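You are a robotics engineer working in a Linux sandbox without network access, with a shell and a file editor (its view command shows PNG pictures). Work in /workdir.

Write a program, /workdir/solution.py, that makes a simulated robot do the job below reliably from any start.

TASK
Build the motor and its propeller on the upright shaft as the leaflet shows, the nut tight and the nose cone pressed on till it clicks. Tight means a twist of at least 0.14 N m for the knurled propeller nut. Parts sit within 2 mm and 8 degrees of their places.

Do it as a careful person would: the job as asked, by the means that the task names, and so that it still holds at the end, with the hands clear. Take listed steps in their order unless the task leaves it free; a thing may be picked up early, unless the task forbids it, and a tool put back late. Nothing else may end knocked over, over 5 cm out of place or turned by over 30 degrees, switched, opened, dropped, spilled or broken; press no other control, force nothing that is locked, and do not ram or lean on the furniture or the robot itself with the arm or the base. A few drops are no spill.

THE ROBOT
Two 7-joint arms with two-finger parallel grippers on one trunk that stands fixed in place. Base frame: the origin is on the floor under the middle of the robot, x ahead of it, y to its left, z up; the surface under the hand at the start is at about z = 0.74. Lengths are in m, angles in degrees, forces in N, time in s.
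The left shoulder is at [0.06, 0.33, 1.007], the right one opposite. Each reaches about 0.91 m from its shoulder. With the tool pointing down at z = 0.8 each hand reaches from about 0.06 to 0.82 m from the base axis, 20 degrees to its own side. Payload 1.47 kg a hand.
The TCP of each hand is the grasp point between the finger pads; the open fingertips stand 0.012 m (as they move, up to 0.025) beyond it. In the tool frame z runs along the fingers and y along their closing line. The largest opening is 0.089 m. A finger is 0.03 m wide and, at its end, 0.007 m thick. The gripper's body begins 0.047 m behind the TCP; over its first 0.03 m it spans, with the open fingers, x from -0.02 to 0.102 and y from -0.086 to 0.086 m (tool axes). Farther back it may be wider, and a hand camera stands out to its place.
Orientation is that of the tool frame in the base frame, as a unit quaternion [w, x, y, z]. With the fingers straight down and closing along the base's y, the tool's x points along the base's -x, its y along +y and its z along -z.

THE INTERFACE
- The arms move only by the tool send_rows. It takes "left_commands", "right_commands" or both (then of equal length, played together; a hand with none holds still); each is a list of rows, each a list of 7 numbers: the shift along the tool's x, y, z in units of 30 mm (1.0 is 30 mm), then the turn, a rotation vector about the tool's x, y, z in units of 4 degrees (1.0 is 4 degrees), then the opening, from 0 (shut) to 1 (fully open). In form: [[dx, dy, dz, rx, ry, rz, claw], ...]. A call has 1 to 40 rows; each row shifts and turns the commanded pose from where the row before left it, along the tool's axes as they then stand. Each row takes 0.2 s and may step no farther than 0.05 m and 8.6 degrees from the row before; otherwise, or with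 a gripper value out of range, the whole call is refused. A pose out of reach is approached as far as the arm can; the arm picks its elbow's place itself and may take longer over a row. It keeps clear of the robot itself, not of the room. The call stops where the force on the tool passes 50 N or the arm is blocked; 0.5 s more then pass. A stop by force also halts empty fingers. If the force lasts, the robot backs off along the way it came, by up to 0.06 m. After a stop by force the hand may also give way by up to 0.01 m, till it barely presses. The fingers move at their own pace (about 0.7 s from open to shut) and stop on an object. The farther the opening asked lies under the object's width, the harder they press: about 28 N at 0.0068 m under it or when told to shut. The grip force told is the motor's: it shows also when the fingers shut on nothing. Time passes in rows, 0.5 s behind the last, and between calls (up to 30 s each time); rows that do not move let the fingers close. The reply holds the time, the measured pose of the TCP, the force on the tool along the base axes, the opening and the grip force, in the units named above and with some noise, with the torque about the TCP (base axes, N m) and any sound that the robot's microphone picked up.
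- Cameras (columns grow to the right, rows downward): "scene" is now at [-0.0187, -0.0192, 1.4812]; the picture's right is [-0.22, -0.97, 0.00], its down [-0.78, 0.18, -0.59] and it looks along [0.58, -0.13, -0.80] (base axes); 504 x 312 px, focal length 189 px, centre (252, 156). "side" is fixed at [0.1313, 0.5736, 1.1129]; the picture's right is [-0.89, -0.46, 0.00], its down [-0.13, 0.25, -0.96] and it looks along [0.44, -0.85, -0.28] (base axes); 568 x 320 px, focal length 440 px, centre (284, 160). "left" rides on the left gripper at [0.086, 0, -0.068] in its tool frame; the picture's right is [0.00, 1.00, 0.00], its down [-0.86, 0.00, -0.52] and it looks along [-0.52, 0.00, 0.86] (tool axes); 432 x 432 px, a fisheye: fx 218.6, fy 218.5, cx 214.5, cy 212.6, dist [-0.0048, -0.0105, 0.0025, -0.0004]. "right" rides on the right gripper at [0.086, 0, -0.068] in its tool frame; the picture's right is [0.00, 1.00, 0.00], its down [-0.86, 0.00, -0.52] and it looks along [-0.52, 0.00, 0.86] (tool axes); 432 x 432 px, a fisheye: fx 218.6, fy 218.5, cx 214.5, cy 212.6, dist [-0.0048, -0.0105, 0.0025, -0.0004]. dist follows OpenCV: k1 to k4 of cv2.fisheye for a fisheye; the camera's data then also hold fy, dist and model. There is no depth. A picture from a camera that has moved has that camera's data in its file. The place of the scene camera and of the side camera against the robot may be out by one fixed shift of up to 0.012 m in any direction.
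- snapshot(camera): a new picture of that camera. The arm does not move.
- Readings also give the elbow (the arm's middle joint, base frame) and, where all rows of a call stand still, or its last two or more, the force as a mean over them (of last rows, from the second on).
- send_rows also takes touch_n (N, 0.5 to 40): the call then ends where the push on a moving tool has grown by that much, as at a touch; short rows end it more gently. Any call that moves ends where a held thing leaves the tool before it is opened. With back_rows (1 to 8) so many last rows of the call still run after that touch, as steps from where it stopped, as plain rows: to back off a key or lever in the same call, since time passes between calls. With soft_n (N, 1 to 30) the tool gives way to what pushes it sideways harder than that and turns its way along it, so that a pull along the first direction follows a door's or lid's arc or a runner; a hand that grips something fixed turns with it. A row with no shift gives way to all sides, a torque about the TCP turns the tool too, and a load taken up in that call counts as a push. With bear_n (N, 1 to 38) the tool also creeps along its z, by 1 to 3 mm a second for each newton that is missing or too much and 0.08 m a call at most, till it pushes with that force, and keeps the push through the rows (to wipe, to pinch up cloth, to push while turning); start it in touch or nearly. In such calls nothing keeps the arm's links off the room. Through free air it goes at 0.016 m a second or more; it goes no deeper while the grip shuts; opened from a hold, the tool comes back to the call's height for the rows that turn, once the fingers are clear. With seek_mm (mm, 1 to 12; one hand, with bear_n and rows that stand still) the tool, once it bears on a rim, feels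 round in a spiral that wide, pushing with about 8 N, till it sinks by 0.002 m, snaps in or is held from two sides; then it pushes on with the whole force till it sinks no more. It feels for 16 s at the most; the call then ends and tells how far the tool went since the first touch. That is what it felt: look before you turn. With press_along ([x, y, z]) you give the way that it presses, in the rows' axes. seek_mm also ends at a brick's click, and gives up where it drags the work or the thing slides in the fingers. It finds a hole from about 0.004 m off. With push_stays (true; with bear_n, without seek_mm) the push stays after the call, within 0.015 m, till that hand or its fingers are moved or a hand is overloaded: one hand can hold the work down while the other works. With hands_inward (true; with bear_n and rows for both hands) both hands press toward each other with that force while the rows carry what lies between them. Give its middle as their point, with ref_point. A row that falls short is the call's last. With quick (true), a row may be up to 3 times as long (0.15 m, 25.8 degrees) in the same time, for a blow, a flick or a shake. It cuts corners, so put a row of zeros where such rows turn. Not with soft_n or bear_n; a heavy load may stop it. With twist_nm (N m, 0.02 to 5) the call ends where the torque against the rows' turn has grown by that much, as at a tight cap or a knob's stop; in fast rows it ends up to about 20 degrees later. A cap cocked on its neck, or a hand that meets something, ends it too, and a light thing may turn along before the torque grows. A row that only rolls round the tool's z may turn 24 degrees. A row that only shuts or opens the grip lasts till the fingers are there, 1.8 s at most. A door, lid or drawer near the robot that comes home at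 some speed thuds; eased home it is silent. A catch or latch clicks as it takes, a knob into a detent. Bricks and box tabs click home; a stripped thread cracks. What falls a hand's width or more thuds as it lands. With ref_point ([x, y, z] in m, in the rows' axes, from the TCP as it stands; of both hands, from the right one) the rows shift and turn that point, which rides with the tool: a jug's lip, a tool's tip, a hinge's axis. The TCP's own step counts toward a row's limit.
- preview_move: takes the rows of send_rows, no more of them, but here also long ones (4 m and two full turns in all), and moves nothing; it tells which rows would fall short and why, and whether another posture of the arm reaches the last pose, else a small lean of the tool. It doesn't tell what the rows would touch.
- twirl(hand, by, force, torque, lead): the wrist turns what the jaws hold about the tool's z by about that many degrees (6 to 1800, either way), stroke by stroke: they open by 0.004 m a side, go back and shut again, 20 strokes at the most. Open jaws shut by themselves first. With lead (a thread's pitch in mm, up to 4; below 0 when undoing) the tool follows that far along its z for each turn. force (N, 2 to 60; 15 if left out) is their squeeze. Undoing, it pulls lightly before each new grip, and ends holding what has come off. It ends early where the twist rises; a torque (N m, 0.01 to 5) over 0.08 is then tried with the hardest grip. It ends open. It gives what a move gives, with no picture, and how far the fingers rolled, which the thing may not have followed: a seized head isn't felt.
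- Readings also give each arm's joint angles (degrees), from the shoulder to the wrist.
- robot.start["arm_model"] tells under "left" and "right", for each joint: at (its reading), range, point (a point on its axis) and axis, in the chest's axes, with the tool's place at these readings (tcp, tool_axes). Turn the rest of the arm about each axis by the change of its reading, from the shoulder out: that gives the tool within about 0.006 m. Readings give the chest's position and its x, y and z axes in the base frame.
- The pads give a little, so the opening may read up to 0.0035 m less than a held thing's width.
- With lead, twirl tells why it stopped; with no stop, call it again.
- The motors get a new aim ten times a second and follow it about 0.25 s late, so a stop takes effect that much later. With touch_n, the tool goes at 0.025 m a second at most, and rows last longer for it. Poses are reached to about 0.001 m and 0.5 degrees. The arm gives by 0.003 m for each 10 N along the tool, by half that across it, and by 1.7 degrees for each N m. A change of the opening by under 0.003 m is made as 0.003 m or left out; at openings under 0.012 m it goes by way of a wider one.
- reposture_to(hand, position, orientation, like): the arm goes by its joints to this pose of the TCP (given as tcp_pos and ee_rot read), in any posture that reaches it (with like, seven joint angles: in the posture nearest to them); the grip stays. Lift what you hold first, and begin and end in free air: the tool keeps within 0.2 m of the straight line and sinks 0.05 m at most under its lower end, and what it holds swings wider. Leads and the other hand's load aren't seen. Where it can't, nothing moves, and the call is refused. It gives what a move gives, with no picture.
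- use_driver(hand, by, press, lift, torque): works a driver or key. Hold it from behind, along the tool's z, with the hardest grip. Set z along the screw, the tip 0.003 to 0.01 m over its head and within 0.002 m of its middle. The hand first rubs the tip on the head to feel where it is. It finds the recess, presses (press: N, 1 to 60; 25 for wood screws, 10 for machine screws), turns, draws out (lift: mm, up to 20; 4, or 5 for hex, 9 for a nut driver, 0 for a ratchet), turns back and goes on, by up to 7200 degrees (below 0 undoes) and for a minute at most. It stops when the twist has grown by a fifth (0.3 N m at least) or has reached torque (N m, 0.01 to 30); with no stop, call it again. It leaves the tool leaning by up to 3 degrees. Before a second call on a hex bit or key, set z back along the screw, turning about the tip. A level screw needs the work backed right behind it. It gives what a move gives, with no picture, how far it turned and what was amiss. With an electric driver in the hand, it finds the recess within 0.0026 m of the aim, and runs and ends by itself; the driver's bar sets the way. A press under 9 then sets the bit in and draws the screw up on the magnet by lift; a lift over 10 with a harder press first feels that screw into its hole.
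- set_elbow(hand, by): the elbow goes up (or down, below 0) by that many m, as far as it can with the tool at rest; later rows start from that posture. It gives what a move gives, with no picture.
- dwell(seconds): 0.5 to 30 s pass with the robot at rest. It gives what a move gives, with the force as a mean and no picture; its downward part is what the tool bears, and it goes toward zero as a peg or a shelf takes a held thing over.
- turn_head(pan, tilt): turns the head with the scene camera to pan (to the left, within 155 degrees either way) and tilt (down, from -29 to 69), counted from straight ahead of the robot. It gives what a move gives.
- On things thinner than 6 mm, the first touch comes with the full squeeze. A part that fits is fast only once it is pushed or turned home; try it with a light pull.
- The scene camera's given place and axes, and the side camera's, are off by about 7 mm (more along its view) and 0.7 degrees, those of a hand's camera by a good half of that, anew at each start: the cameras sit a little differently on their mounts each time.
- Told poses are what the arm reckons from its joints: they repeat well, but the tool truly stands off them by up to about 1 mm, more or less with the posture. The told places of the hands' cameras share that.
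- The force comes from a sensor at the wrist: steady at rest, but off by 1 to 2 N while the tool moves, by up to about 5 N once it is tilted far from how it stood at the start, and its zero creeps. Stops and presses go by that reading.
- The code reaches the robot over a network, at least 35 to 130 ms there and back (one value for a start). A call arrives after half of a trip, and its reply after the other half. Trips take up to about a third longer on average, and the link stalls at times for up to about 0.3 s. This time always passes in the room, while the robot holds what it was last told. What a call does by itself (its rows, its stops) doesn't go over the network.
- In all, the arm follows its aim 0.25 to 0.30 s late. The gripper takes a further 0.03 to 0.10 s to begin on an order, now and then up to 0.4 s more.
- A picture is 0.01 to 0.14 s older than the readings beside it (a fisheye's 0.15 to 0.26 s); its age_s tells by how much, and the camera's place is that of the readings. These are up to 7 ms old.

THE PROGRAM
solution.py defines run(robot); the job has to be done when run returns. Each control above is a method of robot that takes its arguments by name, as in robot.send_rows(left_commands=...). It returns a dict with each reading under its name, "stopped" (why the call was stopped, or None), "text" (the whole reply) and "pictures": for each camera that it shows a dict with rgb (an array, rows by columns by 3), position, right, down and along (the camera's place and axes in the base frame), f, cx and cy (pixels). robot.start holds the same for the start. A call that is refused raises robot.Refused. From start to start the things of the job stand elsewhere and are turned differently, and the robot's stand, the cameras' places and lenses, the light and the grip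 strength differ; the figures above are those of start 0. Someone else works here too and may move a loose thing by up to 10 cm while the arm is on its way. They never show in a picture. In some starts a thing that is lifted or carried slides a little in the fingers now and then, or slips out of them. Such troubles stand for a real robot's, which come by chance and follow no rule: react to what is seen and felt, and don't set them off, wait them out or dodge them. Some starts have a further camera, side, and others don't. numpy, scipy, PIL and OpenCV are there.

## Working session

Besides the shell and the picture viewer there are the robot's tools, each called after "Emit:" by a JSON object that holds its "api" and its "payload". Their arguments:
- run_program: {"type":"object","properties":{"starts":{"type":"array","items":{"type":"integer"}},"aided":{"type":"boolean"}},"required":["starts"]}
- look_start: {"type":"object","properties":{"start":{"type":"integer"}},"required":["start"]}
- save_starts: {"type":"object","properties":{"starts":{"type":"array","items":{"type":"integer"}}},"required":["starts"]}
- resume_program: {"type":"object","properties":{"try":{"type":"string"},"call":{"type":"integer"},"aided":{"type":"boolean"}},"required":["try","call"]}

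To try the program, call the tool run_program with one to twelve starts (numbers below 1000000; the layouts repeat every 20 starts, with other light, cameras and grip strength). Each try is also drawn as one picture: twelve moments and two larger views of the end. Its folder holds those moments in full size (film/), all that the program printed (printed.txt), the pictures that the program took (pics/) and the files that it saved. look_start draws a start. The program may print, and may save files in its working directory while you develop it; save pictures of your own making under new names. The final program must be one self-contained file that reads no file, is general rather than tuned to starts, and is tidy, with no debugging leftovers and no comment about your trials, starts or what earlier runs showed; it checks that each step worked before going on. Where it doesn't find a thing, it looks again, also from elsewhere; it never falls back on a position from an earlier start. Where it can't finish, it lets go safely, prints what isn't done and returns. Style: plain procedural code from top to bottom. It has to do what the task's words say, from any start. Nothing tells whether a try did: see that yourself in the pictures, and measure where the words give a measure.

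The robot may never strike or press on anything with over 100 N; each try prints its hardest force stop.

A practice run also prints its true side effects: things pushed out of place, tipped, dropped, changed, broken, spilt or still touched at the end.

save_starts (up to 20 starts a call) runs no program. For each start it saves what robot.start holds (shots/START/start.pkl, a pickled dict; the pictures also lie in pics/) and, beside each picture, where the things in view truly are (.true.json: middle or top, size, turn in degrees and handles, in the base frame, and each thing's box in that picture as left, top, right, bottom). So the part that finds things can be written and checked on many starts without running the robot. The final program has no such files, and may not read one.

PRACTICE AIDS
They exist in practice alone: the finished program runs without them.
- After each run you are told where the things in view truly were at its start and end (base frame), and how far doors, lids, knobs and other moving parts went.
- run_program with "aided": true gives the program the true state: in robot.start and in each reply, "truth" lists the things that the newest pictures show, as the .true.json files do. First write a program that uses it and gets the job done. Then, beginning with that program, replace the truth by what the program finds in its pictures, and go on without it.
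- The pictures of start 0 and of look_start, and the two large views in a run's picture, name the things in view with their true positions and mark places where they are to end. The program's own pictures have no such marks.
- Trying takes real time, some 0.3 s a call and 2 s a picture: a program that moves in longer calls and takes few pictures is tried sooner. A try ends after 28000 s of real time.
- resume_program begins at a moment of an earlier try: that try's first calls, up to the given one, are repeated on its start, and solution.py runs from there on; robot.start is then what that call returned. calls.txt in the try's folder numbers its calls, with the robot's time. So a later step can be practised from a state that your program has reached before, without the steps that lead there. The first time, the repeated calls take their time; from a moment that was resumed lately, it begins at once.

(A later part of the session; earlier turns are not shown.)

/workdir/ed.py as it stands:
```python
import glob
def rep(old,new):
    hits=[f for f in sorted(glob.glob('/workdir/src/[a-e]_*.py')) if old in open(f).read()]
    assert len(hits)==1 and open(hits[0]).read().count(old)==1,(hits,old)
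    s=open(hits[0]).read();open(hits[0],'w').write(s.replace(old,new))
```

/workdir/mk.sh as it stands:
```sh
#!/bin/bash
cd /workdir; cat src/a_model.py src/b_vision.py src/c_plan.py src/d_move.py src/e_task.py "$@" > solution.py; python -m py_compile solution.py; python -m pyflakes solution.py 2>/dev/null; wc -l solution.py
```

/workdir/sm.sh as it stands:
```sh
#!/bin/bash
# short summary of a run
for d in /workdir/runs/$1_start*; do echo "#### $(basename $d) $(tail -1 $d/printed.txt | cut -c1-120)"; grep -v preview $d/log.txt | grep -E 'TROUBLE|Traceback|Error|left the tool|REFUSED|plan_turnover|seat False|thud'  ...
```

```bash
cd /workdir && cat src/e_task.py src/z_dev.py
```

```text
# ---------------------------------------------------------------- getting to know the table

def survey(job):
    """Finds the board, calibrates the camera on it, and notes where the shaft, the leaflet and the parts are."""
    for x, y in ((440, 50), (440, 200), (360, -80)):
        untwist(job, at_height(job.shoulder + [x, y, 0], TABLE_Z + 260))
        overview = take_picture(job)
        if find_board(job, overview):
            break
    else:
        raise Trouble("the kit's board was not found")
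    job.grey = np.median(sample(overview, overview.rgb, (job.shaft + ring(45, DISC_Z, 90))[None])[0], axis=0)
    balance(overview, job.grey)

    views = [overview]
    low = PEG_Z + 80
    for x, y, z, yaw, tilt in ((-40, -360, TRAVEL_Z, 70, WORK_TILT), (30, -260, low, 70, WORK_TILT),
                               (30, -190, low, 90, 0), (30, -190, low, -90, 0), (0, -190, TRAVEL_Z, 0, 0),
                               (-130, 130, TRAVEL_Z, 90, WORK_TILT), (30, 150, TRAVEL_Z, 70, WORK_TILT),
                               (0, 0, TIP_Z + 35, WORK_YAW, WORK_TILT)):
        travel(job, from_board(job, x, y, z), job.board_yaw + yaw, tilt)
        views.append(take_picture(job))
    if not calibrate(job, views):
        raise Trouble("the camera could not be calibrated on the board")
    job.shaft = (job.shaft + centre_stand(job, views[-1])) / 2
    job.leaflet = find_leaflet(job, views[:2] + views[-2:])

    for part in job.parts:
        if part.peg:
            part.at, part.rot = from_board(job, *part.peg, PEG_Z), turn(z=job.board_yaw + 90)
            if not confirm(views, part):
                part.at = None
    spot_others(job, views, None)


def spot_others(job, views, but):
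    """Brings the places of the parts that are still to be built in up to date."""
    for part in sorted(job.parts, key=lambda p: -p.width):
        if part is not but and not part.done and (part.at is None or not confirm(views, part)):
            spot_part(job, views, part)


def look_round(job, point):
    """Pictures of a place from three sides."""
    yaw = heading(point - job.shoulder) + 60
    return [look_down(job, point + turn(z=yaw) @ [x, y, 0], yaw) for x, y in ((20, 110), (-130, 10), (0, -90))]


def search(job, part):
    """Finds a part: where it was last seen, else anywhere on the board or the table round it."""
    if part.at is not None:
        last = part.at
        views = look_round(job, last)
        spot_part(job, views, part)
        if part.at is not None and np.linalg.norm(part.at - last) < 50:
            return
    for places, z in ((((-130, 210), (60, 170), (-150, -20), (90, -60), (-130, -270), (80, -320)), TRAVEL_Z),
                      (((0, -420), (-220, -350), (-220, -100), (0, 20), (-200, 180), (0, 260)), TRAVEL_Z + 80)):
        if part.at is None:
            views = [look_down(job, from_board(job, x, y, 0), z=z) for x, y in places]
            spot_others(job, views, part)
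            spot_part(job, views, part)
    if part.at is not None:
        spot_part(job, look_round(job, part.at), part)
    if part.at is None:
        raise Trouble(f"the {part.name} was not found")


# ---------------------------------------------------------------- handling a part

def holding(job):
    return job.grasp is not None and job.opening > job.grasp.width - 5


def last_look(job, part):
    """Makes sure from close by that the part is still there, unless the hand or the propeller hides it."""
    view, planned = take_picture(job), part.at
    sight = unit(view.eye - planned)
    if not sees(view, middle_of(part)):
        return
    if not confirm([view], part) or np.linalg.norm(np.cross(part.at - planned, sight)) > 6:
        raise Trouble(f"the {part.name} is no longer where it was")
    if sight[2] < 0.75:
        part.at = planned
    elif tilt_of(part.rot) < 5:
        part.at = centre_upright(view, part, part.at)


def pick(job, part, grasp):
    """Grips a part and lifts it off; one that lies under the propeller is reached and drawn out from the side."""
    job.claw = WIDEST
    above = part_points(part, part.at, part.rot)[:, 2].max() + 42
    travel(job, at_height(grasp_tcp(part, grasp) + grasp.aside, max(above, TRAVEL_Z)), grasp.yaw, grasp.tilt)
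    job.claw = grasp.opening
    go(job, at_height(job.aim, above), settle=True)
    last_look(job, part)

    goal = grasp_tcp(part, grasp)
    way_in = [at_height(goal + grasp.aside, job.aim[2] - 6), goal + grasp.aside + 3 * UP, goal + 3 * UP,
              goal - UP * grasp.grounded]
    follow(job, [(at, job.yaw, job.tilt) for at in way_in], step=4, touch_n=5)
    reached = np.linalg.norm(job.tcp - goal) < 3.5
    if reached:
        grip(job, 0)
        if abs(job.opening - grasp.width + 1) < (2.2 if tilt_of(part.rot) < 5 else 6):
            grasp.held = (part.at - job.tcp) @ job.rot * [1, 0, 1]
            job.grasp = grasp
        else:
            grip(job, grasp.opening)
    lifted = job.aim + 4 * UP
    way_out = [lifted, at_height(goal + grasp.aside, lifted[2])] if grasp.aside.any() else [lifted + 11 * UP]
    follow(job, [(at, job.yaw, job.tilt) for at in way_out], step=5)
    if job.grasp is None:
        job.failed_yaws.append(grasp.yaw)
    if not holding(job):
        raise Trouble(f"the {part.name} was not gripped properly" if reached else f"the way to the {part.name} is blocked")


def set_down(job, part, tcp, yaw, tilt):
    carry(job, part, tcp + 20 * UP, yaw, tilt)
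    go(job, tcp - 6 * UP, step=3, touch_n=4)
    part.at = job.tcp + job.rot @ job.grasp.held
    grip(job, job.grasp.width + 10)
    job.grasp = None
    rise(job)


def rise(job):
    go(job, at_height(job.aim, max(job.aim[2], TRAVEL_Z)), step=30)


def held_foot(job, part):
    """Where the held part's foot is, corrected by a picture of it between the fingers."""
    foot = centre_upright(take_picture(job), part, job.tcp + job.rot @ job.grasp.held)
    job.grasp.held = (foot - job.tcp) @ job.rot
    return foot


def foot_height(job):
    return job.tcp[2] + job.rot[2] @ job.grasp.held


def thread(job, part):
    """Brings the held part over the shaft and slides it down as far as the fingers can take it."""
    grasp = job.grasp
    yaw = threading_yaw(job, part, grasp)
    rot = tool_axes(yaw, grasp.tilt)
    over_tip = job.shaft + UP * (TIP_Z + 7) - rot @ grasp.held
    try:
        carry(job, part, over_tip, yaw, grasp.tilt)
    except Trouble:
        may_be_on_shaft = not holding(job) and np.linalg.norm((job.tcp - over_tip)[:2]) < 25
        if not may_be_on_shaft:
            raise
    part.rot = turn(z=heading(rot @ grasp.held_rot[:, 0]))

    caught = max(TIP_Z - part.height - 4, part.seat + 3)
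    near_seat = min(caught, part.seat + 14)
    for attempt in range(9):
        if not holding(job) or foot_height(job) < (near_seat if attempt < 4 else caught):
            break
        if foot_height(job) > caught or part.kind == "stator":
            shift = job.shaft - held_foot(job, part)
        else:
            shift = job.shaft - job.tcp - job.rot @ grasp.held
        over = job.tcp + at_height(shift, -2 if attempt == 0 else 3)
        below = at_height(over, job.tcp[2] - foot_height(job) + part.seat - 3)
        follow(job, [(over, yaw, grasp.tilt)], step=2)
        follow(job, [(below, yaw, grasp.tilt)], step=4, touch_n=5)
        if holding(job) and attempt % 2 and foot_height(job) > near_seat:
            note(job, job.robot.send_rows(right_commands=[[0] * 7] * 5, bear_n=6, seek_mm=3,
                                          press_along=(-job.rot[2]).tolist()))
            adopt_pose(job, yaw)
    else:
        raise Trouble(f"the {part.name} did not go onto the shaft")
    part.at = job.shaft + UP * foot_height(job)
    grip(job, part.width + 12)
    job.grasp = None


def feel_top(job, part, start, side=0, force=5):
    """Pushes a part down the shaft with the corners of the fingertips; returns how high over its seat it stands."""
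    opening, tilt = max(9, part.width - 12), 35
    corner = tool_axes(job.yaw, tilt) @ [-15, 0, fingertip(opening)] + side * turn(z=job.yaw)[:, 0]
    seated = job.shaft + UP * (part.seat + part.height) - corner
    follow(job, [(seated + UP * start, job.yaw, tilt)], step=20)
    if job.claw != opening:
        grip(job, opening)
    go(job, seated - 5 * UP, step=2, touch_n=force)
    return job.tcp[2] - seated[2]


def seat(job, part):
    """Makes sure by touch that the part just let go sits on its seat."""
    over = feel_top(job, part, max(part.at[2] - part.seat, 0) + 9)
    for side, force in ((3, 6), (-3, 6), (0, 10), (3, 10), (-3, 10)):
        if over < 1.1:
            break
        over = feel_top(job, part, over + 4, side, force)
    go(job, job.aim + 8 * UP)
    job.claw = part.width + 12
    rise(job)
    if over < -min(3.5, 0.7 * part.height):
        raise Trouble(f"the {part.name} is not on the shaft")
    part.at = job.shaft + UP * part.seat
    return over < 2


def tighten(job, nut):
    """Runs the nut down its thread till the twist has risen, and checks that it has come down on the washer."""
    nut.seat -= NUT_TRAVEL
    yaw = job.board_yaw + WORK_YAW
    for _ in range(3):
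        job.claw = nut.width + 15
        travel(job, job.shaft + UP * (TIP_Z + 30), yaw, 0)
        go(job, nut.at + UP * (2 + fingertip(nut.width)), step=5, touch_n=5)
        for _ in range(5):
            note(job, job.robot.twirl(hand="right", by=1500, force=20, torque=NUT_TORQUE, lead=NUT_PITCH))
            if job.stopped:
                break
        tight = "torque asked" in str(job.stopped)
        adopt_pose(job, yaw)
        untwist_over_shaft(job)
        nut.at = job.shaft + UP * (nut.seat + NUT_TRAVEL)
        if seat(job, nut) and tight:
            return True
    return False


def press_cone(job, cone):
    """Presses on the cone's tip with the shut fingers till it clicks."""
    rise(job)
    job.claw = 0
    touching = job.shaft + UP * (cone.seat + cone.height + fingertip(0))
    travel(job, touching + 15 * UP, job.yaw, 0)
    go(job, touching - 8 * UP, step=2, touch_n=4)
    if not job.stopped:
        raise Trouble("the nose cone is not on the shaft")
    on_tip, clicked = job.tcp, False
    for _ in range(20):
        push = at_height(on_tip - job.tcp, -1.5)
        note(job, job.robot.send_rows(right_commands=[step_row(0, job.rot, push, job.rot, 0)]))
        job.aim = job.aim + push
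        clicked = "snap" in job.heard or "click" in job.heard
        if clicked or job.force[2] > 36:
            break
    follow(job, [(on_tip, job.yaw, 0), (on_tip + 60 * UP, job.yaw, 0)])
    return clicked


def let_go(job, part):
    """Frees the hand after a mishap: what it still holds is set down on a free spot."""
    if holding(job):
        for tcp, yaw in plan_laydown(job, part, job.grasp, job.grasp.tilt)[:60:5]:
            if can_follow(job, route(job, tcp, yaw, job.grasp.tilt)):
                set_down(job, part, tcp, yaw, job.grasp.tilt)
                return
    if job.grasp is not None:
        part.at = None
    job.grasp = None
    if job.claw == 0:
        grip(job, max(job.opening, part.width) + 8)
    rise(job)


def build_in(job, part):
    """Fetches a part and fixes it on the shaft, trying again after a mishap."""
    trusted = part.peg and part.at is not None
    job.failed_yaws = []
    problem = None
    for _ in range(10):
        try:
            if problem:
                let_go(job, part)
            if abs(job.joints[2]) > 35 or abs(job.joints[4]) > 90:
                untwist_over_shaft(job)
            if not trusted:
                search(job, part)
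            trusted = False
            grasp = plan_pick(job, part) if tilt_of(part.rot) < 5 else None
            if grasp is None:
                grasp, tcp, yaw = plan_turnover(job, part)
                pick(job, part, grasp)
                set_down(job, part, tcp, yaw, grasp.end_tilt)
                continue
            pick(job, part, grasp)
            thread(job, part)
            if part.kind == "cone":
                part.done = press_cone(job, part)
            else:
                part.done = seat(job, part) and (part.kind != "nut" or tighten(job, part))
            problem = Trouble(f"the {part.name} is on the shaft, but would not go home")
            break
        except Trouble as trouble:
            problem = trouble
    if not part.done:
        let_go(job, part)
        raise problem or Trouble(f"the {part.name} could not be stood upright")


def run(robot):
    start = robot.start
    shoulder = np.array(start["arm_model"]["right"]["point"][1]) @ start["chest axes"] + start["chest position"]
    job = SimpleNamespace(robot=robot, parts=list_parts(), shoulder=1000 * shoulder, mount=np.zeros(6),
                          grey=np.full(3, 100.0), leaflet=None, claw=WIDEST, grasp=None)
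    try:
        park_left_arm(job)
        survey(job)
        for part in job.parts:
            build_in(job, part)
    except (Trouble, robot.Refused) as trouble:
        print(f"Stopped: {trouble}. Not done: {', '.join(p.name for p in job.parts if not p.done)}.")


# ======== development harness ========
import pickle, builtins, time, traceback, functools
np.set_printoptions(suppress=True, linewidth=220, precision=1)
_LOG = open('log.txt', 'w', buffering=1)
_D = dict(n=0, part=None, stack=[], truth=None, job=None)
_TN = dict(bearing='ball bearing',mount='cross mount',stator='copper stator',spacer='brass spacer',bell='motor bell',hub='blue drive hub',backplate='spinner backplate',propeller='black propeller',washer='white washer',nut='knurled propeller nut',cone='green nose cone')
def log(*a): builtins.print(*a, file=_LOG)
def _true(part, near):
    L = [t for t in _D['truth'] or [] if t['name'] == _TN[part.kind]]
    if not L: return ''
    t = min(L, key=lambda t: np.linalg.norm(np.array(t['centre']) * 1000 - near))
    return f"T{np.round(np.array(t['centre']) * 1000).astype(int)}/{t['tilt']}"
class _Proxy:
    def __init__(s, r): s._r = r; s.start = r.start; s.Refused = r.Refused
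    def __getattr__(s, name):
        f = getattr(s._r, name)
        def call(**kw):
            _D['n'] += 1; n = _D['n']; tag = _D['stack'][-1] if _D['stack'] else ''
            try: r = f(**kw)
            except s._r.Refused as e:
                log(n, tag, name, 'REFUSED', e); raise
            if 'truth' in r: _D['truth'] = r['truth']
            if name == 'snapshot':
                d = dict(_D['last']); d.update(r); d.pop('text', None)
                pickle.dump({k: v for k, v in vars(_D['job']).items() if k != 'robot'}, open(f'job_{n}.pkl', 'wb')) if _D['job'] else 0
                pickle.dump(d, open(f"p{n:04d}_{_D['part'].kind if _D['part'] else 'x'}_{tag}.pkl", 'wb')); log(n, tag, 'snapshot')
            elif name == 'preview_move':
                if 'right hand would fall short' in r: log(n, tag, 'preview', r['text'][:200])
            else:
                _D['last'] = r; p = 1000 * np.array(r['right_tcp_pos']); R = quaternion_axes(r['right_ee_rot'])
                ex = ' | '.join(r['text'].split('head pan, tilt')[1].split('\n')[1:]).split('; the commanded')[0].replace('the force on the tool changed by as much as was asked', 'TOUCH').replace(' (right hand)', '')
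                log(n, tag, name if name != 'send_rows' else ','.join(k[:4] for k in kw if 'comm' not in k), r['t'], p, f"y{wrap(heading(R[:, 1]) + 90):.0f} t{np.degrees(np.arctan2(R[2, 0], -R[2, 2])):.0f}", 'F', r['right_force'], f"w{r['right_width'] * 1000:.1f}", 'J', np.round(r['right_joint angles']).astype(int).tolist(), 'E' + str(np.round(100 * np.array(r['right_elbow'])).astype(int)), _true(_D['part'], p) if _D['part'] else '', ex)
            r = dict(r); r.pop('truth', None)
            return r
        return call
def _wrap(name, after=None):
    f = globals()[name]
    @functools.wraps(f)
    def g(*a, **k):
        if name == 'build_in': _D['part'] = a[1]; log('==', a[1].name)
        _D['stack'].append(name); t0 = time.process_time()
        try:
            r = f(*a, **k)
            if after: log('  *', name, after(r, *a), f'cpu {time.process_time() - t0:.1f}')
            return r
        except Trouble as e:
            log('  ! TROUBLE', name, e); raise
        finally: _D['stack'].pop()
    globals()[name] = g
def _pp(p): return f"{p.name} none" if p.at is None else f"{p.name} {p.at + p.rot[:, 2] * p.height / 2} tilt {tilt_of(p.rot):.0f} hd {heading(p.rot[:, 2]):.0f} " + _true(p, p.at)
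def _pg(g): return g and f"cost {g.cost:.1f} yaw {g.yaw:.0f} tilt {g.tilt} open {g.opening} held {g.held} gr {g.grounded} end {getattr(g, 'end_tilt', '')}"
def _sv(r, job):
    _D['job'] = job; pickle.dump({k: v for k, v in vars(job).items() if k != 'robot'}, open('job.pkl', 'wb'))
    return f"{job.mount} shaft {job.shaft} {job.board_yaw:.2f} leaflet {job.leaflet}"
def _sb(r, job, part):
    pickle.dump({k: v for k, v in vars(job).items() if k != 'robot'}, open(f"job_{_D['n']}.pkl", 'wb')); return 'done'
_wrap('survey', _sv); _wrap('build_in', _sb)
for _n in 'search pick set_down thread let_go'.split(): _wrap(_n)
for _n in 'seat tighten press_cone'.split(): _wrap(_n, lambda r, *a: r)
_wrap('feel_top', lambda r, *a: round(r, 1)); _wrap('held_foot', lambda r, job, p: r - job.shaft)
_wrap('spot_part', lambda r, job, v, p: _pp(p) + f" share {_D.get('share', 0):.2f}"); _wrap('confirm', lambda r, v, p: f"{r} {_D.get('share', 0):.2f} " + _pp(p))
_wrap('plan_pick', lambda r, *a: _pg(r)); _wrap('plan_turnover', lambda r, *a: f"{_pg(r[0])} -> {r[1]} {r[2]:.0f}")
_ms = match_share
def match_share(*a):
    _D['share'] = _ms(*a); return _D['share']
_run = run
def _after(robot): pass
def run(robot):
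    r = _Proxy(robot)
    try: _run(r); _after(r)
    except Exception: log(traceback.format_exc()); raise
    log('FINAL', [(t['name'][-7:], np.round(np.array(t['centre']) * 1000).astype(int).tolist(), t.get('tilt')) for t in _D['truth'] or [] if t['name'] in _TN.values()])

def _resume(robot, path):
    job = SimpleNamespace(**pickle.load(open('/workdir/runs/' + path, 'rb')), robot=robot); old = job.parts; job.parts = list_parts()
    for p, q in zip(job.parts, old): p.at, p.rot, p.done, p.seat = q.at, q.rot, q.done, q.seat
    note(job, robot.start); adopt_pose(job, job.yaw); _D['job'] = job; _D['last'] = robot.start; _D['truth'] = robot.start.get('truth'); _sv(0, job)
    return job
```

```bash
cd /workdir && python - <<'E'
from ed import rep
rep("best = (0.35, None, np.eye(3))","best = (0.28, None, np.eye(3))")
E
./mk.sh src/z_dev.py
```

```text
1343 solution.py
```

Emit:
{"api": "run_program", "payload": {"starts": [24,35,36,26,38,13], "aided": true}}

```text
start 24: the program ran to its end; ended at 734 s after 361 calls; force stops 0; side effects: none; picture: runs/014_start24/film.png
truly, at the start (base frame, m): ball bearing middle [0.715, -0.12, 0.764], turned -90.0 degrees; cross mount middle [0.561, 0.032, 0.763], turned 95.0 degrees; copper stator middle [0.7, 0.077, 0.759], turned 58.0 degrees; motor bell middle [0.524, -0.095, 0.764], turned 14.0 degrees; blue drive hub middle [0.715, -0.38, 0.766], turned -90.0 degrees; spinner backplate middle [0.635, -0.405, 0.763], turned -90.0 degrees; black propeller middle [0.555, -0.43, 0.767], turned -90.0 degrees; white washer middle [0.715, -0.44, 0.762], turned -90.0 degrees; knurled propeller nut middle [0.715, -0.5, 0.768], turned -90.0 degrees; green nose cone middle [0.46, -0.455, 0.751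], turned 129.0 degrees; yellow cloth middle [0.642, 0.21, 0.758], its own corners [[0.566, 0.32, 0.745], [0.556, 0.141, 0.745], [0.72, 0.127, 0.76], [0.715, 0.296, 0.745]], 38% lying open; motor stand middle [0.64, -0.25, 0.81], turned -90.0 degrees; motor kit board middle [0.63, -0.25, 0.752], turned -90.0 degrees; pad carton middle [0.59, 0.341, 0.767], turned -90.0 degrees; green wash tray middle [0.738, 0.25, 0.748], turned -90.0 degrees; oil bottle middle [0.663, 0.341, 0.777], turned -90.0 degrees
truly, at the end (base frame, m): ball bearing middle [0.641, -0.25, 0.778], turned -70.0 degrees; cross mount middle [0.641, -0.25, 0.791], turned 89.0 degrees; copper stator middle [0.641, -0.249, 0.791], turned 79.0 degrees; motor bell middle [0.641, -0.25, 0.801], turned 17.0 degrees; blue drive hub middle [0.641, -0.249, 0.82], turned -64.0 degrees; spinner backplate middle [0.641, -0.25, 0.827], turned -63.0 degrees; black propeller middle [0.641, -0.25, 0.835], turned -93.0 degrees; white washer middle [0.641, -0.25, 0.843], turned -68.0 degrees; knurled propeller nut middle [0.64, -0.25, 0.853], turned -37.0 degrees; green nose cone middle [0.64, -0.25, 0.878], turned 140.0 degrees; motor stand middle [0.64, -0.25, 0.81], turned -90.0 degrees; motor kit board middle [0.63, -0.25, 0.752], turned -90.0 degrees; motor leaflet middle [0.893, -0.181, 0.873], turned -93.0 degrees; pad carton middle [0.59, 0.341, 0.767], turned -90.0 degrees

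start 35: the program ran to its end; ended at 618 s after 300 calls; force stops 0; side effects: none; picture: runs/014_start35/film.png
truly, at the start (base frame, m): ball bearing middle [0.615, -0.02, 0.764], turned -90.0 degrees; cross mount middle [0.53, 0.015, 0.763], turned -90.0 degrees; copper stator middle [0.417, 0.096, 0.759], turned -37.0 degrees; ball bearing middle [0.615, 0.04, 0.764], turned -90.0 degrees; brass spacer middle [0.615, 0.1, 0.763], turned -90.0 degrees; motor bell middle [0.406, 0.025, 0.764], turned -86.0 degrees; blue drive hub middle [0.615, -0.28, 0.766], turned -90.0 degrees; spinner backplate middle [0.535, -0.305, 0.763], turned -90.0 degrees; black propeller middle [0.455, -0.33, 0.767], turned -90.0 degrees; white washer middle [0.615, -0.34, 0.762], turned -90.0 degrees; knurled propeller nut middle [0.615, -0.4, 0.768], turned -90.0 degrees; green nose cone middle [0.518, -0.053, 0.766], turned 174.0 degrees; motor stand middle [0.54, -0.15, 0.81], turned -90.0 degrees; motor kit board middle [0.53, -0.15, 0.752], turned -90.0 degrees; yellow cloth middle [0.542, 0.31, 0.758], its own corners [[0.465, 0.42, 0.745], [0.456, 0.241, 0.745], [0.62, 0.227, 0.76], [0.615, 0.396, 0.745]], 38% lying open
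truly, at the end (base frame, m): ball bearing middle [0.541, -0.15, 0.778], turned -94.0 degrees; cross mount middle [0.541, -0.15, 0.791], turned -89.0 degrees; copper stator middle [0.541, -0.149, 0.791], turned -64.0 degrees; ball bearing middle [0.541, -0.15, 0.804], turned -116.0 degrees; brass spacer middle [0.54, -0.15, 0.809], turned -122.0 degrees; motor bell middle [0.541, -0.15, 0.801], turned -105.0 degrees; blue drive hub middle [0.54, -0.15, 0.82], turned -79.0 degrees; spinner backplate middle [0.54, -0.15, 0.827], turned -73.0 degrees; black propeller middle [0.541, -0.15, 0.835], turned -90.0 degrees; knurled propeller nut middle [0.54, -0.15, 0.853], turned -63.0 degrees; green nose cone middle [0.54, -0.15, 0.878], turned -99.0 degrees; motor stand middle [0.54, -0.15, 0.81], turned -90.0 degrees; motor kit board middle [0.53, -0.15, 0.752], turned -90.0 degrees; motor leaflet middle [0.839, -0.221, 0.873], turned -81.0 degrees; pad carton middle [0.49, 0.441, 0.767], turned -90.0 degrees; oil bottle middle [0.563, 0.441, 0.777], turned -90.0 degrees

start 36: the program ran to its end; ended at 650 s after 320 calls; force stops 0; side effects: none; picture: runs/014_start36/film.png
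truly, at the start (base frame, m): ball bearing middle [0.665, -0.12, 0.764], turned -90.0 degrees; cross mount middle [0.454, -0.194, 0.763], turned 142.0 degrees; copper stator middle [0.565, 0.032, 0.759], turned 47.0 degrees; ball bearing middle [0.665, -0.06, 0.764], turned -90.0 degrees; brass spacer middle [0.665, 0.0, 0.763], turned -90.0 degrees; motor bell middle [0.473, -0.009, 0.764], turned 50.0 degrees; blue drive hub middle [0.665, -0.38, 0.766], turned -90.0 degrees; spinner backplate middle [0.585, -0.405, 0.763], turned -90.0 degrees; black propeller middle [0.505, -0.43, 0.767], turned -90.0 degrees; knurled propeller nut middle [0.665, -0.5, 0.768], turned -90.0 degrees; green nose cone middle [0.457, -0.44, 0.766], turned -7.0 degrees; yellow cloth middle [0.592, 0.21, 0.758], its own corners [[0.516, 0.32, 0.745], [0.506, 0.141, 0.745], [0.67, 0.127, 0.76], [0.665, 0.296, 0.745]], 38% lying open; motor stand middle [0.59, -0.25, 0.81], turned -90.0 degrees; motor kit board middle [0.58, -0.25, 0.752], turned -90.0 degrees; pad carton middle [0.54, 0.341, 0.767], turned -90.0 degrees
truly, at the end (base frame, m): ball bearing middle [0.591, -0.25, 0.778], turned -69.0 degrees; cross mount middle [0.591, -0.249, 0.791], turned -179.0 degrees; copper stator middle [0.591, -0.249, 0.791], turned 43.0 degrees; ball bearing middle [0.591, -0.25, 0.804], turned -89.0 degrees; brass spacer middle [0.59, -0.249, 0.809], turned -114.0 degrees; motor bell middle [0.591, -0.25, 0.801], turned 54.0 degrees; blue drive hub middle [0.59, -0.249, 0.82], turned -66.0 degrees; spinner backplate middle [0.591, -0.25, 0.827], turned -48.0 degrees; black propeller middle [0.59, -0.249, 0.835], turned -90.0 degrees; knurled propeller nut middle [0.59, -0.25, 0.853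], turned -52.0 degrees; green nose cone middle [0.59, -0.25, 0.878], turned 39.0 degrees; motor stand middle [0.59, -0.25, 0.81], turned -90.0 degrees; motor kit board middle [0.58, -0.25, 0.752], turned -90.0 degrees; motor leaflet middle [0.864, -0.395, 0.873], turned -86.0 degrees; pad carton middle [0.54, 0.341, 0.767], turned -90.0 degrees; oil bottle middle [0.613, 0.341, 0.777], turned -90.0 degrees

start 26: the program ran to its end; ended at 631 s after 313 calls; force stops 0; side effects: none; picture: runs/014_start26/film.png
truly, at the start (base frame, m): ball bearing middle [0.615, -0.02, 0.764], turned -90.0 degrees; cross mount middle [0.655, 0.162, 0.763], turned -165.0 degrees; copper stator middle [0.543, 0.167, 0.759], turned -179.0 degrees; ball bearing middle [0.615, 0.04, 0.764], turned -90.0 degrees; motor bell middle [0.397, -0.015, 0.764], turned -145.0 degrees; blue drive hub middle [0.615, -0.28, 0.766], turned -90.0 degrees; spinner backplate middle [0.535, -0.305, 0.763], turned -90.0 degrees; black propeller middle [0.455, -0.33, 0.767], turned -90.0 degrees; white washer middle [0.615, -0.34, 0.762], turned -90.0 degrees; knurled propeller nut middle [0.615, -0.4, 0.768], turned -90.0 degrees; green nose cone middle [0.38, -0.193, 0.761], turned -176.0 degrees; motor stand middle [0.54, -0.15, 0.81], turned -90.0 degrees; motor kit board middle [0.53, -0.15, 0.752], turned -90.0 degrees; yellow cloth middle [0.542, 0.31, 0.758], its own corners [[0.465, 0.42, 0.745], [0.456, 0.241, 0.745], [0.62, 0.227, 0.76], [0.615, 0.396, 0.745]], 38% lying open
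truly, at the end (base frame, m): cross mount middle [0.541, -0.15, 0.791], turned -90.0 degrees; copper stator middle [0.541, -0.15, 0.791], turned 155.0 degrees; motor bell middle [0.541, -0.15, 0.801], turned -156.0 degrees; blue drive hub middle [0.54, -0.15, 0.82], turned -74.0 degrees; spinner backplate middle [0.54, -0.15, 0.827], turned -65.0 degrees; black propeller middle [0.54, -0.15, 0.835], turned -89.0 degrees; white washer middle [0.54, -0.15, 0.843], turned -66.0 degrees; knurled propeller nut middle [0.54, -0.15, 0.853], turned -62.0 degrees; green nose cone middle [0.54, -0.15, 0.878], turned 152.0 degrees; motor stand middle [0.54, -0.15, 0.81], turned -90.0 degrees; motor kit board middle [0.53, -0.15, 0.752], turned -90.0 degrees; motor leaflet middle [0.833, -0.19, 0.873], turned -88.0 degrees; pad carton middle [0.49, 0.441, 0.767], turned -90.0 degrees; oil bottle middle [0.563, 0.441, 0.777], turned -90.0 degrees; yellow cloth middle [0.542, 0.31, 0.758], its own corners [[0.465, 0.42, 0.745], [0.456, 0.241, 0.745], [0.62, 0.227, 0.76], [0.615, 0.396, 0.745]], 38% lying open; cork block middle [0.638, 0.441, 0.764], turned -90.0 degrees

start 38: the program ran to its end; ended at 608 s after 295 calls; force stops 0; side effects: none; picture: runs/014_start38/film.png
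truly, at the start (base frame, m): ball bearing middle [0.565, -0.12, 0.764], turned -90.0 degrees; cross mount middle [0.433, -0.035, 0.763], turned 103.0 degrees; copper stator middle [0.539, 0.072, 0.759], turned 76.0 degrees; ball bearing middle [0.565, -0.06, 0.764], turned -90.0 degrees; motor bell middle [0.362, -0.129, 0.764], turned -59.0 degrees; blue drive hub middle [0.565, -0.38, 0.766], turned -90.0 degrees; spinner backplate middle [0.485, -0.405, 0.763], turned -90.0 degrees; black propeller middle [0.405, -0.43, 0.767], turned -90.0 degrees; white washer middle [0.565, -0.44, 0.762], turned -90.0 degrees; knurled propeller nut middle [0.565, -0.5, 0.768], turned -90.0 degrees; green nose cone middle [0.612, -0.277, 0.766], turned 104.0 degrees; yellow cloth middle [0.492, 0.21, 0.758], its own corners [[0.416, 0.32, 0.745], [0.406, 0.141, 0.745], [0.57, 0.126, 0.76], [0.565, 0.296, 0.745]], 38% lying open; motor stand middle [0.49, -0.25, 0.81], turned -90.0 degrees; motor kit board middle [0.48, -0.25, 0.752], turned -90.0 degrees; blue cloth middle [0.684, 0.216, 0.762], its own corners [[0.584, 0.246, 0.745], [0.62, 0.129, 0.745], [0.774, 0.141, 0.781], [0.709, 0.306, 0.745]], 32% lying open; green wash tray middle [0.588, 0.25, 0.748], turned -90.0 degrees
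truly, at the end (base frame, m): ball bearing middle [0.49, -0.25, 0.778], turned -94.0 degrees; cross mount middle [0.491, -0.25, 0.791], turned 90.0 degrees; copper stator middle [0.49, -0.25, 0.791], turned 59.0 degrees; ball bearing middle [0.49, -0.25, 0.804], turned -93.0 degrees; motor bell middle [0.49, -0.25, 0.801], turned -73.0 degrees; blue drive hub middle [0.49, -0.25, 0.82], turned -60.0 degrees; spinner backplate middle [0.49, -0.25, 0.827], turned -46.0 degrees; black propeller middle [0.49, -0.25, 0.835], turned -90.0 degrees; white washer middle [0.49, -0.25, 0.843], turned -83.0 degrees; knurled propeller nut middle [0.49, -0.25, 0.853], turned -44.0 degrees; green nose cone middle [0.49, -0.25, 0.878], turned 124.0 degrees; motor stand middle [0.49, -0.25, 0.81], turned -90.0 degrees; motor kit board middle [0.48, -0.25, 0.752], turned -90.0 degrees; motor leaflet middle [0.781, -0.322, 0.873], turned -93.0 degrees; pad carton middle [0.44, 0.341, 0.767], turned -90.0 degrees; oil bottle middle [0.513, 0.341, 0.777], turned -90.0 degrees

start 13: the program ran to its end; ended at 729 s after 377 calls; force stops 0; side effects: none; picture: runs/014_start13/film.png
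truly, at the start (base frame, m): ball bearing middle [0.615, -0.12, 0.764], turned -90.0 degrees; cross mount middle [0.414, -0.115, 0.763], turned 103.0 degrees; copper stator middle [0.455, 0.056, 0.759], turned -110.0 degrees; ball bearing middle [0.615, -0.06, 0.764], turned -90.0 degrees; motor bell middle [0.56, -0.007, 0.764], turned 104.0 degrees; blue drive hub middle [0.615, -0.38, 0.766], turned -90.0 degrees; spinner backplate middle [0.535, -0.405, 0.763], turned -90.0 degrees; black propeller middle [0.455, -0.43, 0.767], turned -90.0 degrees; white washer middle [0.615, -0.44, 0.762], turned -90.0 degrees; knurled propeller nut middle [0.615, -0.5, 0.768], turned -90.0 degrees; green nose cone middle [0.709, -0.51, 0.751], turned -88.0 degrees; motor stand middle [0.54, -0.25, 0.81], turned -90.0 degrees; motor kit board middle [0.53, -0.25, 0.752], turned -90.0 degrees; yellow cloth middle [0.542, 0.21, 0.758], its own corners [[0.466, 0.32, 0.745], [0.456, 0.141, 0.745], [0.62, 0.127, 0.76], [0.615, 0.296, 0.745]], 38% lying open
truly, at the end (base frame, m): ball bearing middle [0.541, -0.25, 0.778], turned -89.0 degrees; cross mount middle [0.54, -0.25, 0.791], turned 90.0 degrees; copper stator middle [0.541, -0.249, 0.791], turned -121.0 degrees; motor bell middle [0.54, -0.25, 0.801], turned 96.0 degrees; blue drive hub middle [0.54, -0.25, 0.82], turned -65.0 degrees; spinner backplate middle [0.54, -0.25, 0.827], turned -48.0 degrees; black propeller middle [0.54, -0.25, 0.835], turned -94.0 degrees; white washer middle [0.54, -0.25, 0.843], turned -49.0 degrees; knurled propeller nut middle [0.54, -0.25, 0.853], turned -49.0 degrees; green nose cone middle [0.54, -0.25, 0.878], turned -33.0 degrees; motor stand middle [0.54, -0.25, 0.81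], turned -90.0 degrees; motor kit board middle [0.53, -0.25, 0.752], turned -90.0 degrees; motor leaflet middle [0.824, -0.234, 0.873], turned -85.0 degrees; pad carton middle [0.49, 0.341, 0.767], turned -90.0 degrees; oil bottle middle [0.563, 0.341, 0.777], turned -90.0 degrees; yellow cloth middle [0.542, 0.21, 0.758], its own corners [[0.466, 0.32, 0.745], [0.456, 0.141, 0.745], [0.62, 0.127, 0.76], [0.615, 0.296, 0.745]], 38% lying open
```

```bash
cd /workdir && ./sm.sh 014 200 14; grep -h -E 'press_cone (True|False)|tighten (True|False)' runs/014_*/log.txt | cut -c1-40 | sort | uniq -c
```

```text
#### 014_start13 
61 thread  97.9 [ 450.2 -161.8  827.7] y99 t25  w0.0  T[ 427 -128  763]/0 stopped in row 7: the held thing left the tool
  ! TROUBLE thread stopped in row 7 (right hand): the held thing left the tool; the commanded pose is now the measured one
  * plan_turnover cost 28.1 yaw 8 tilt 12 open 43 held [-10.4   0.   16.9] gr False end 60.0 -> [ 520.9 -510.3  777.3] -21 cpu 0.5
  * plan_turnover cost 9.9 yaw -12 tilt -35 open 43 held [-8.6  0.  23.9] gr True end 60.0 -> [ 526.6 -512.5  775.3] -21 cpu 0.4
#### 014_start24 
  * plan_turnover cost 11.0 yaw 47 tilt 60 open 43 held [ 2.3 -0.  23.4] gr True end -35.0 -> [ 482.4 -648.8  769.7] -37 cpu 0.5
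309 thread  661.4 [ 578.1 -399.9  825.8] y66 t25  w0.0  T[ 562 -456  766]/0 stopped in row 6: the held thing left the tool
  ! TROUBLE thread stopped in row 6 (right hand): the held thing left the tool; the commanded pose is now the measured one
#### 014_start26 
  * plan_turnover cost 3.3 yaw 171 tilt 0 open 43 held [-0.4 -0.  28. ] gr True end 11.13588186868229 -> [ 517.8 -393.3  777. ] 51 cpu 0.8
  ! TROUBLE pick the nose cone is no longer where it was
#### 014_start35 
#### 014_start36 
143 thread  241.0 [509.8 -90.7 823.8] y101 t25  w4.4  T[486 -35 764]/0 stopped in row 8: the held thing left the tool
  ! TROUBLE thread stopped in row 8 (right hand): the held thing left the tool; the commanded pose is now the measured one
#### 014_start38 
      6   * press_cone True cpu 0.0
      1   * tighten True cpu 0.1
      5   * tighten True cpu 0.2
```

View /workdir/runs/014_start35/film.png

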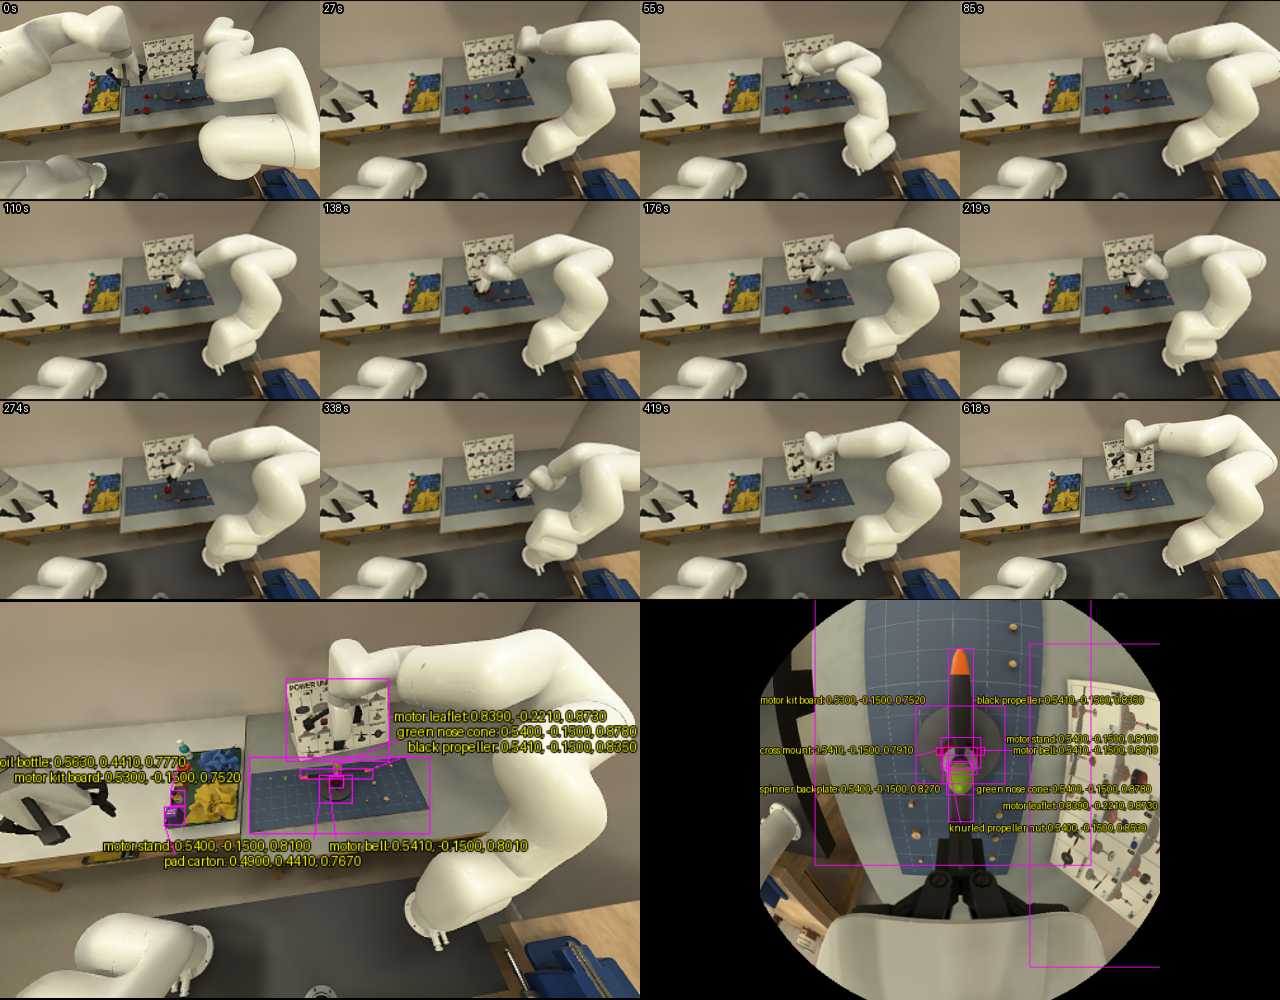

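```bash
cd /workdir && grep -n -B14 -A12 'no longer' runs/014_start26/log.txt | sed 's/F \[[^]]*\]//; s/J \[[^]]*\] E\[[^]]*\]//' | grep -v snapshot | cut -c1-170
```

```text
358-  * build_in done cpu 0.7
359-== nose cone
360-264 search  567.3 [ 330.7 -206.5  929.9] y83 t25  w88.8  T[ 380 -193  761]/24 
362-266 search  569.3 [ 353.1 -369.6  929.8] y83 t25  w88.8  T[ 380 -193  761]/24 
364-268 search  571.4 [ 469.1 -251.9  929.5] y83 t25  w88.8  T[ 380 -193  761]/24 
366-  * spot_part nose cone [ 382.4 -192.4  763.6] tilt 11 hd 171 T[ 380 -193  761]/24 share 0.75 cpu 0.6
367-  * plan_turnover cost 3.3 yaw 171 tilt 0 open 43 held [-0.4 -0.  28. ] gr True end 11.13588186868229 -> [ 517.8 -393.3  777. ] 51 cpu 0.8
368-272 pick  576.7 [ 385.1 -193.6  929.4] y171 t-0  w88.8  T[ 380 -193  761]/24 
369-273 pick  578.3 [ 385.5 -193.6  823.1] y171 t-0  w43.2  T[ 347 -101  757]/0 
371-  * confirm False -0.64 nose cone [ 382.4 -192.4  763.6] tilt 11 hd 171 T[ 347 -101  757]/0 cpu 0.0
372:  ! TROUBLE pick the nose cone is no longer where it was
373-275 let_go  580.0 [ 384.9 -193.3  928.5] y171 t-0  w43.2  T[ 347 -101  757]/0 
374-276 search  583.6 [ 331.4 -209.4  928.7] y83 t25  w88.8  T[ 347 -101  757]/0 
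376-278 search  585.5 [ 353.2 -370.3  928.7] y83 t25  w88.8  T[ 347 -101  757]/0 
378-280 search  588.2 [ 469.2 -254.6  929.5] y83 t25  w88.8  T[ 347 -101  757]/0 
380-  * spot_part nose cone [ 347.4 -100.1  757. ] tilt 0 hd 0 T[ 347 -101  757]/0 share 0.59 cpu 0.3
381-282 search  591.2 [ 330.3 -145.7  929. ] y99 t25  w88.8  T[ 347 -101  757]/0 
383-284 search  593.1 [ 364.5 -280.   928.6] y99 t25  w88.8  T[ 347 -101  757]/0 
```

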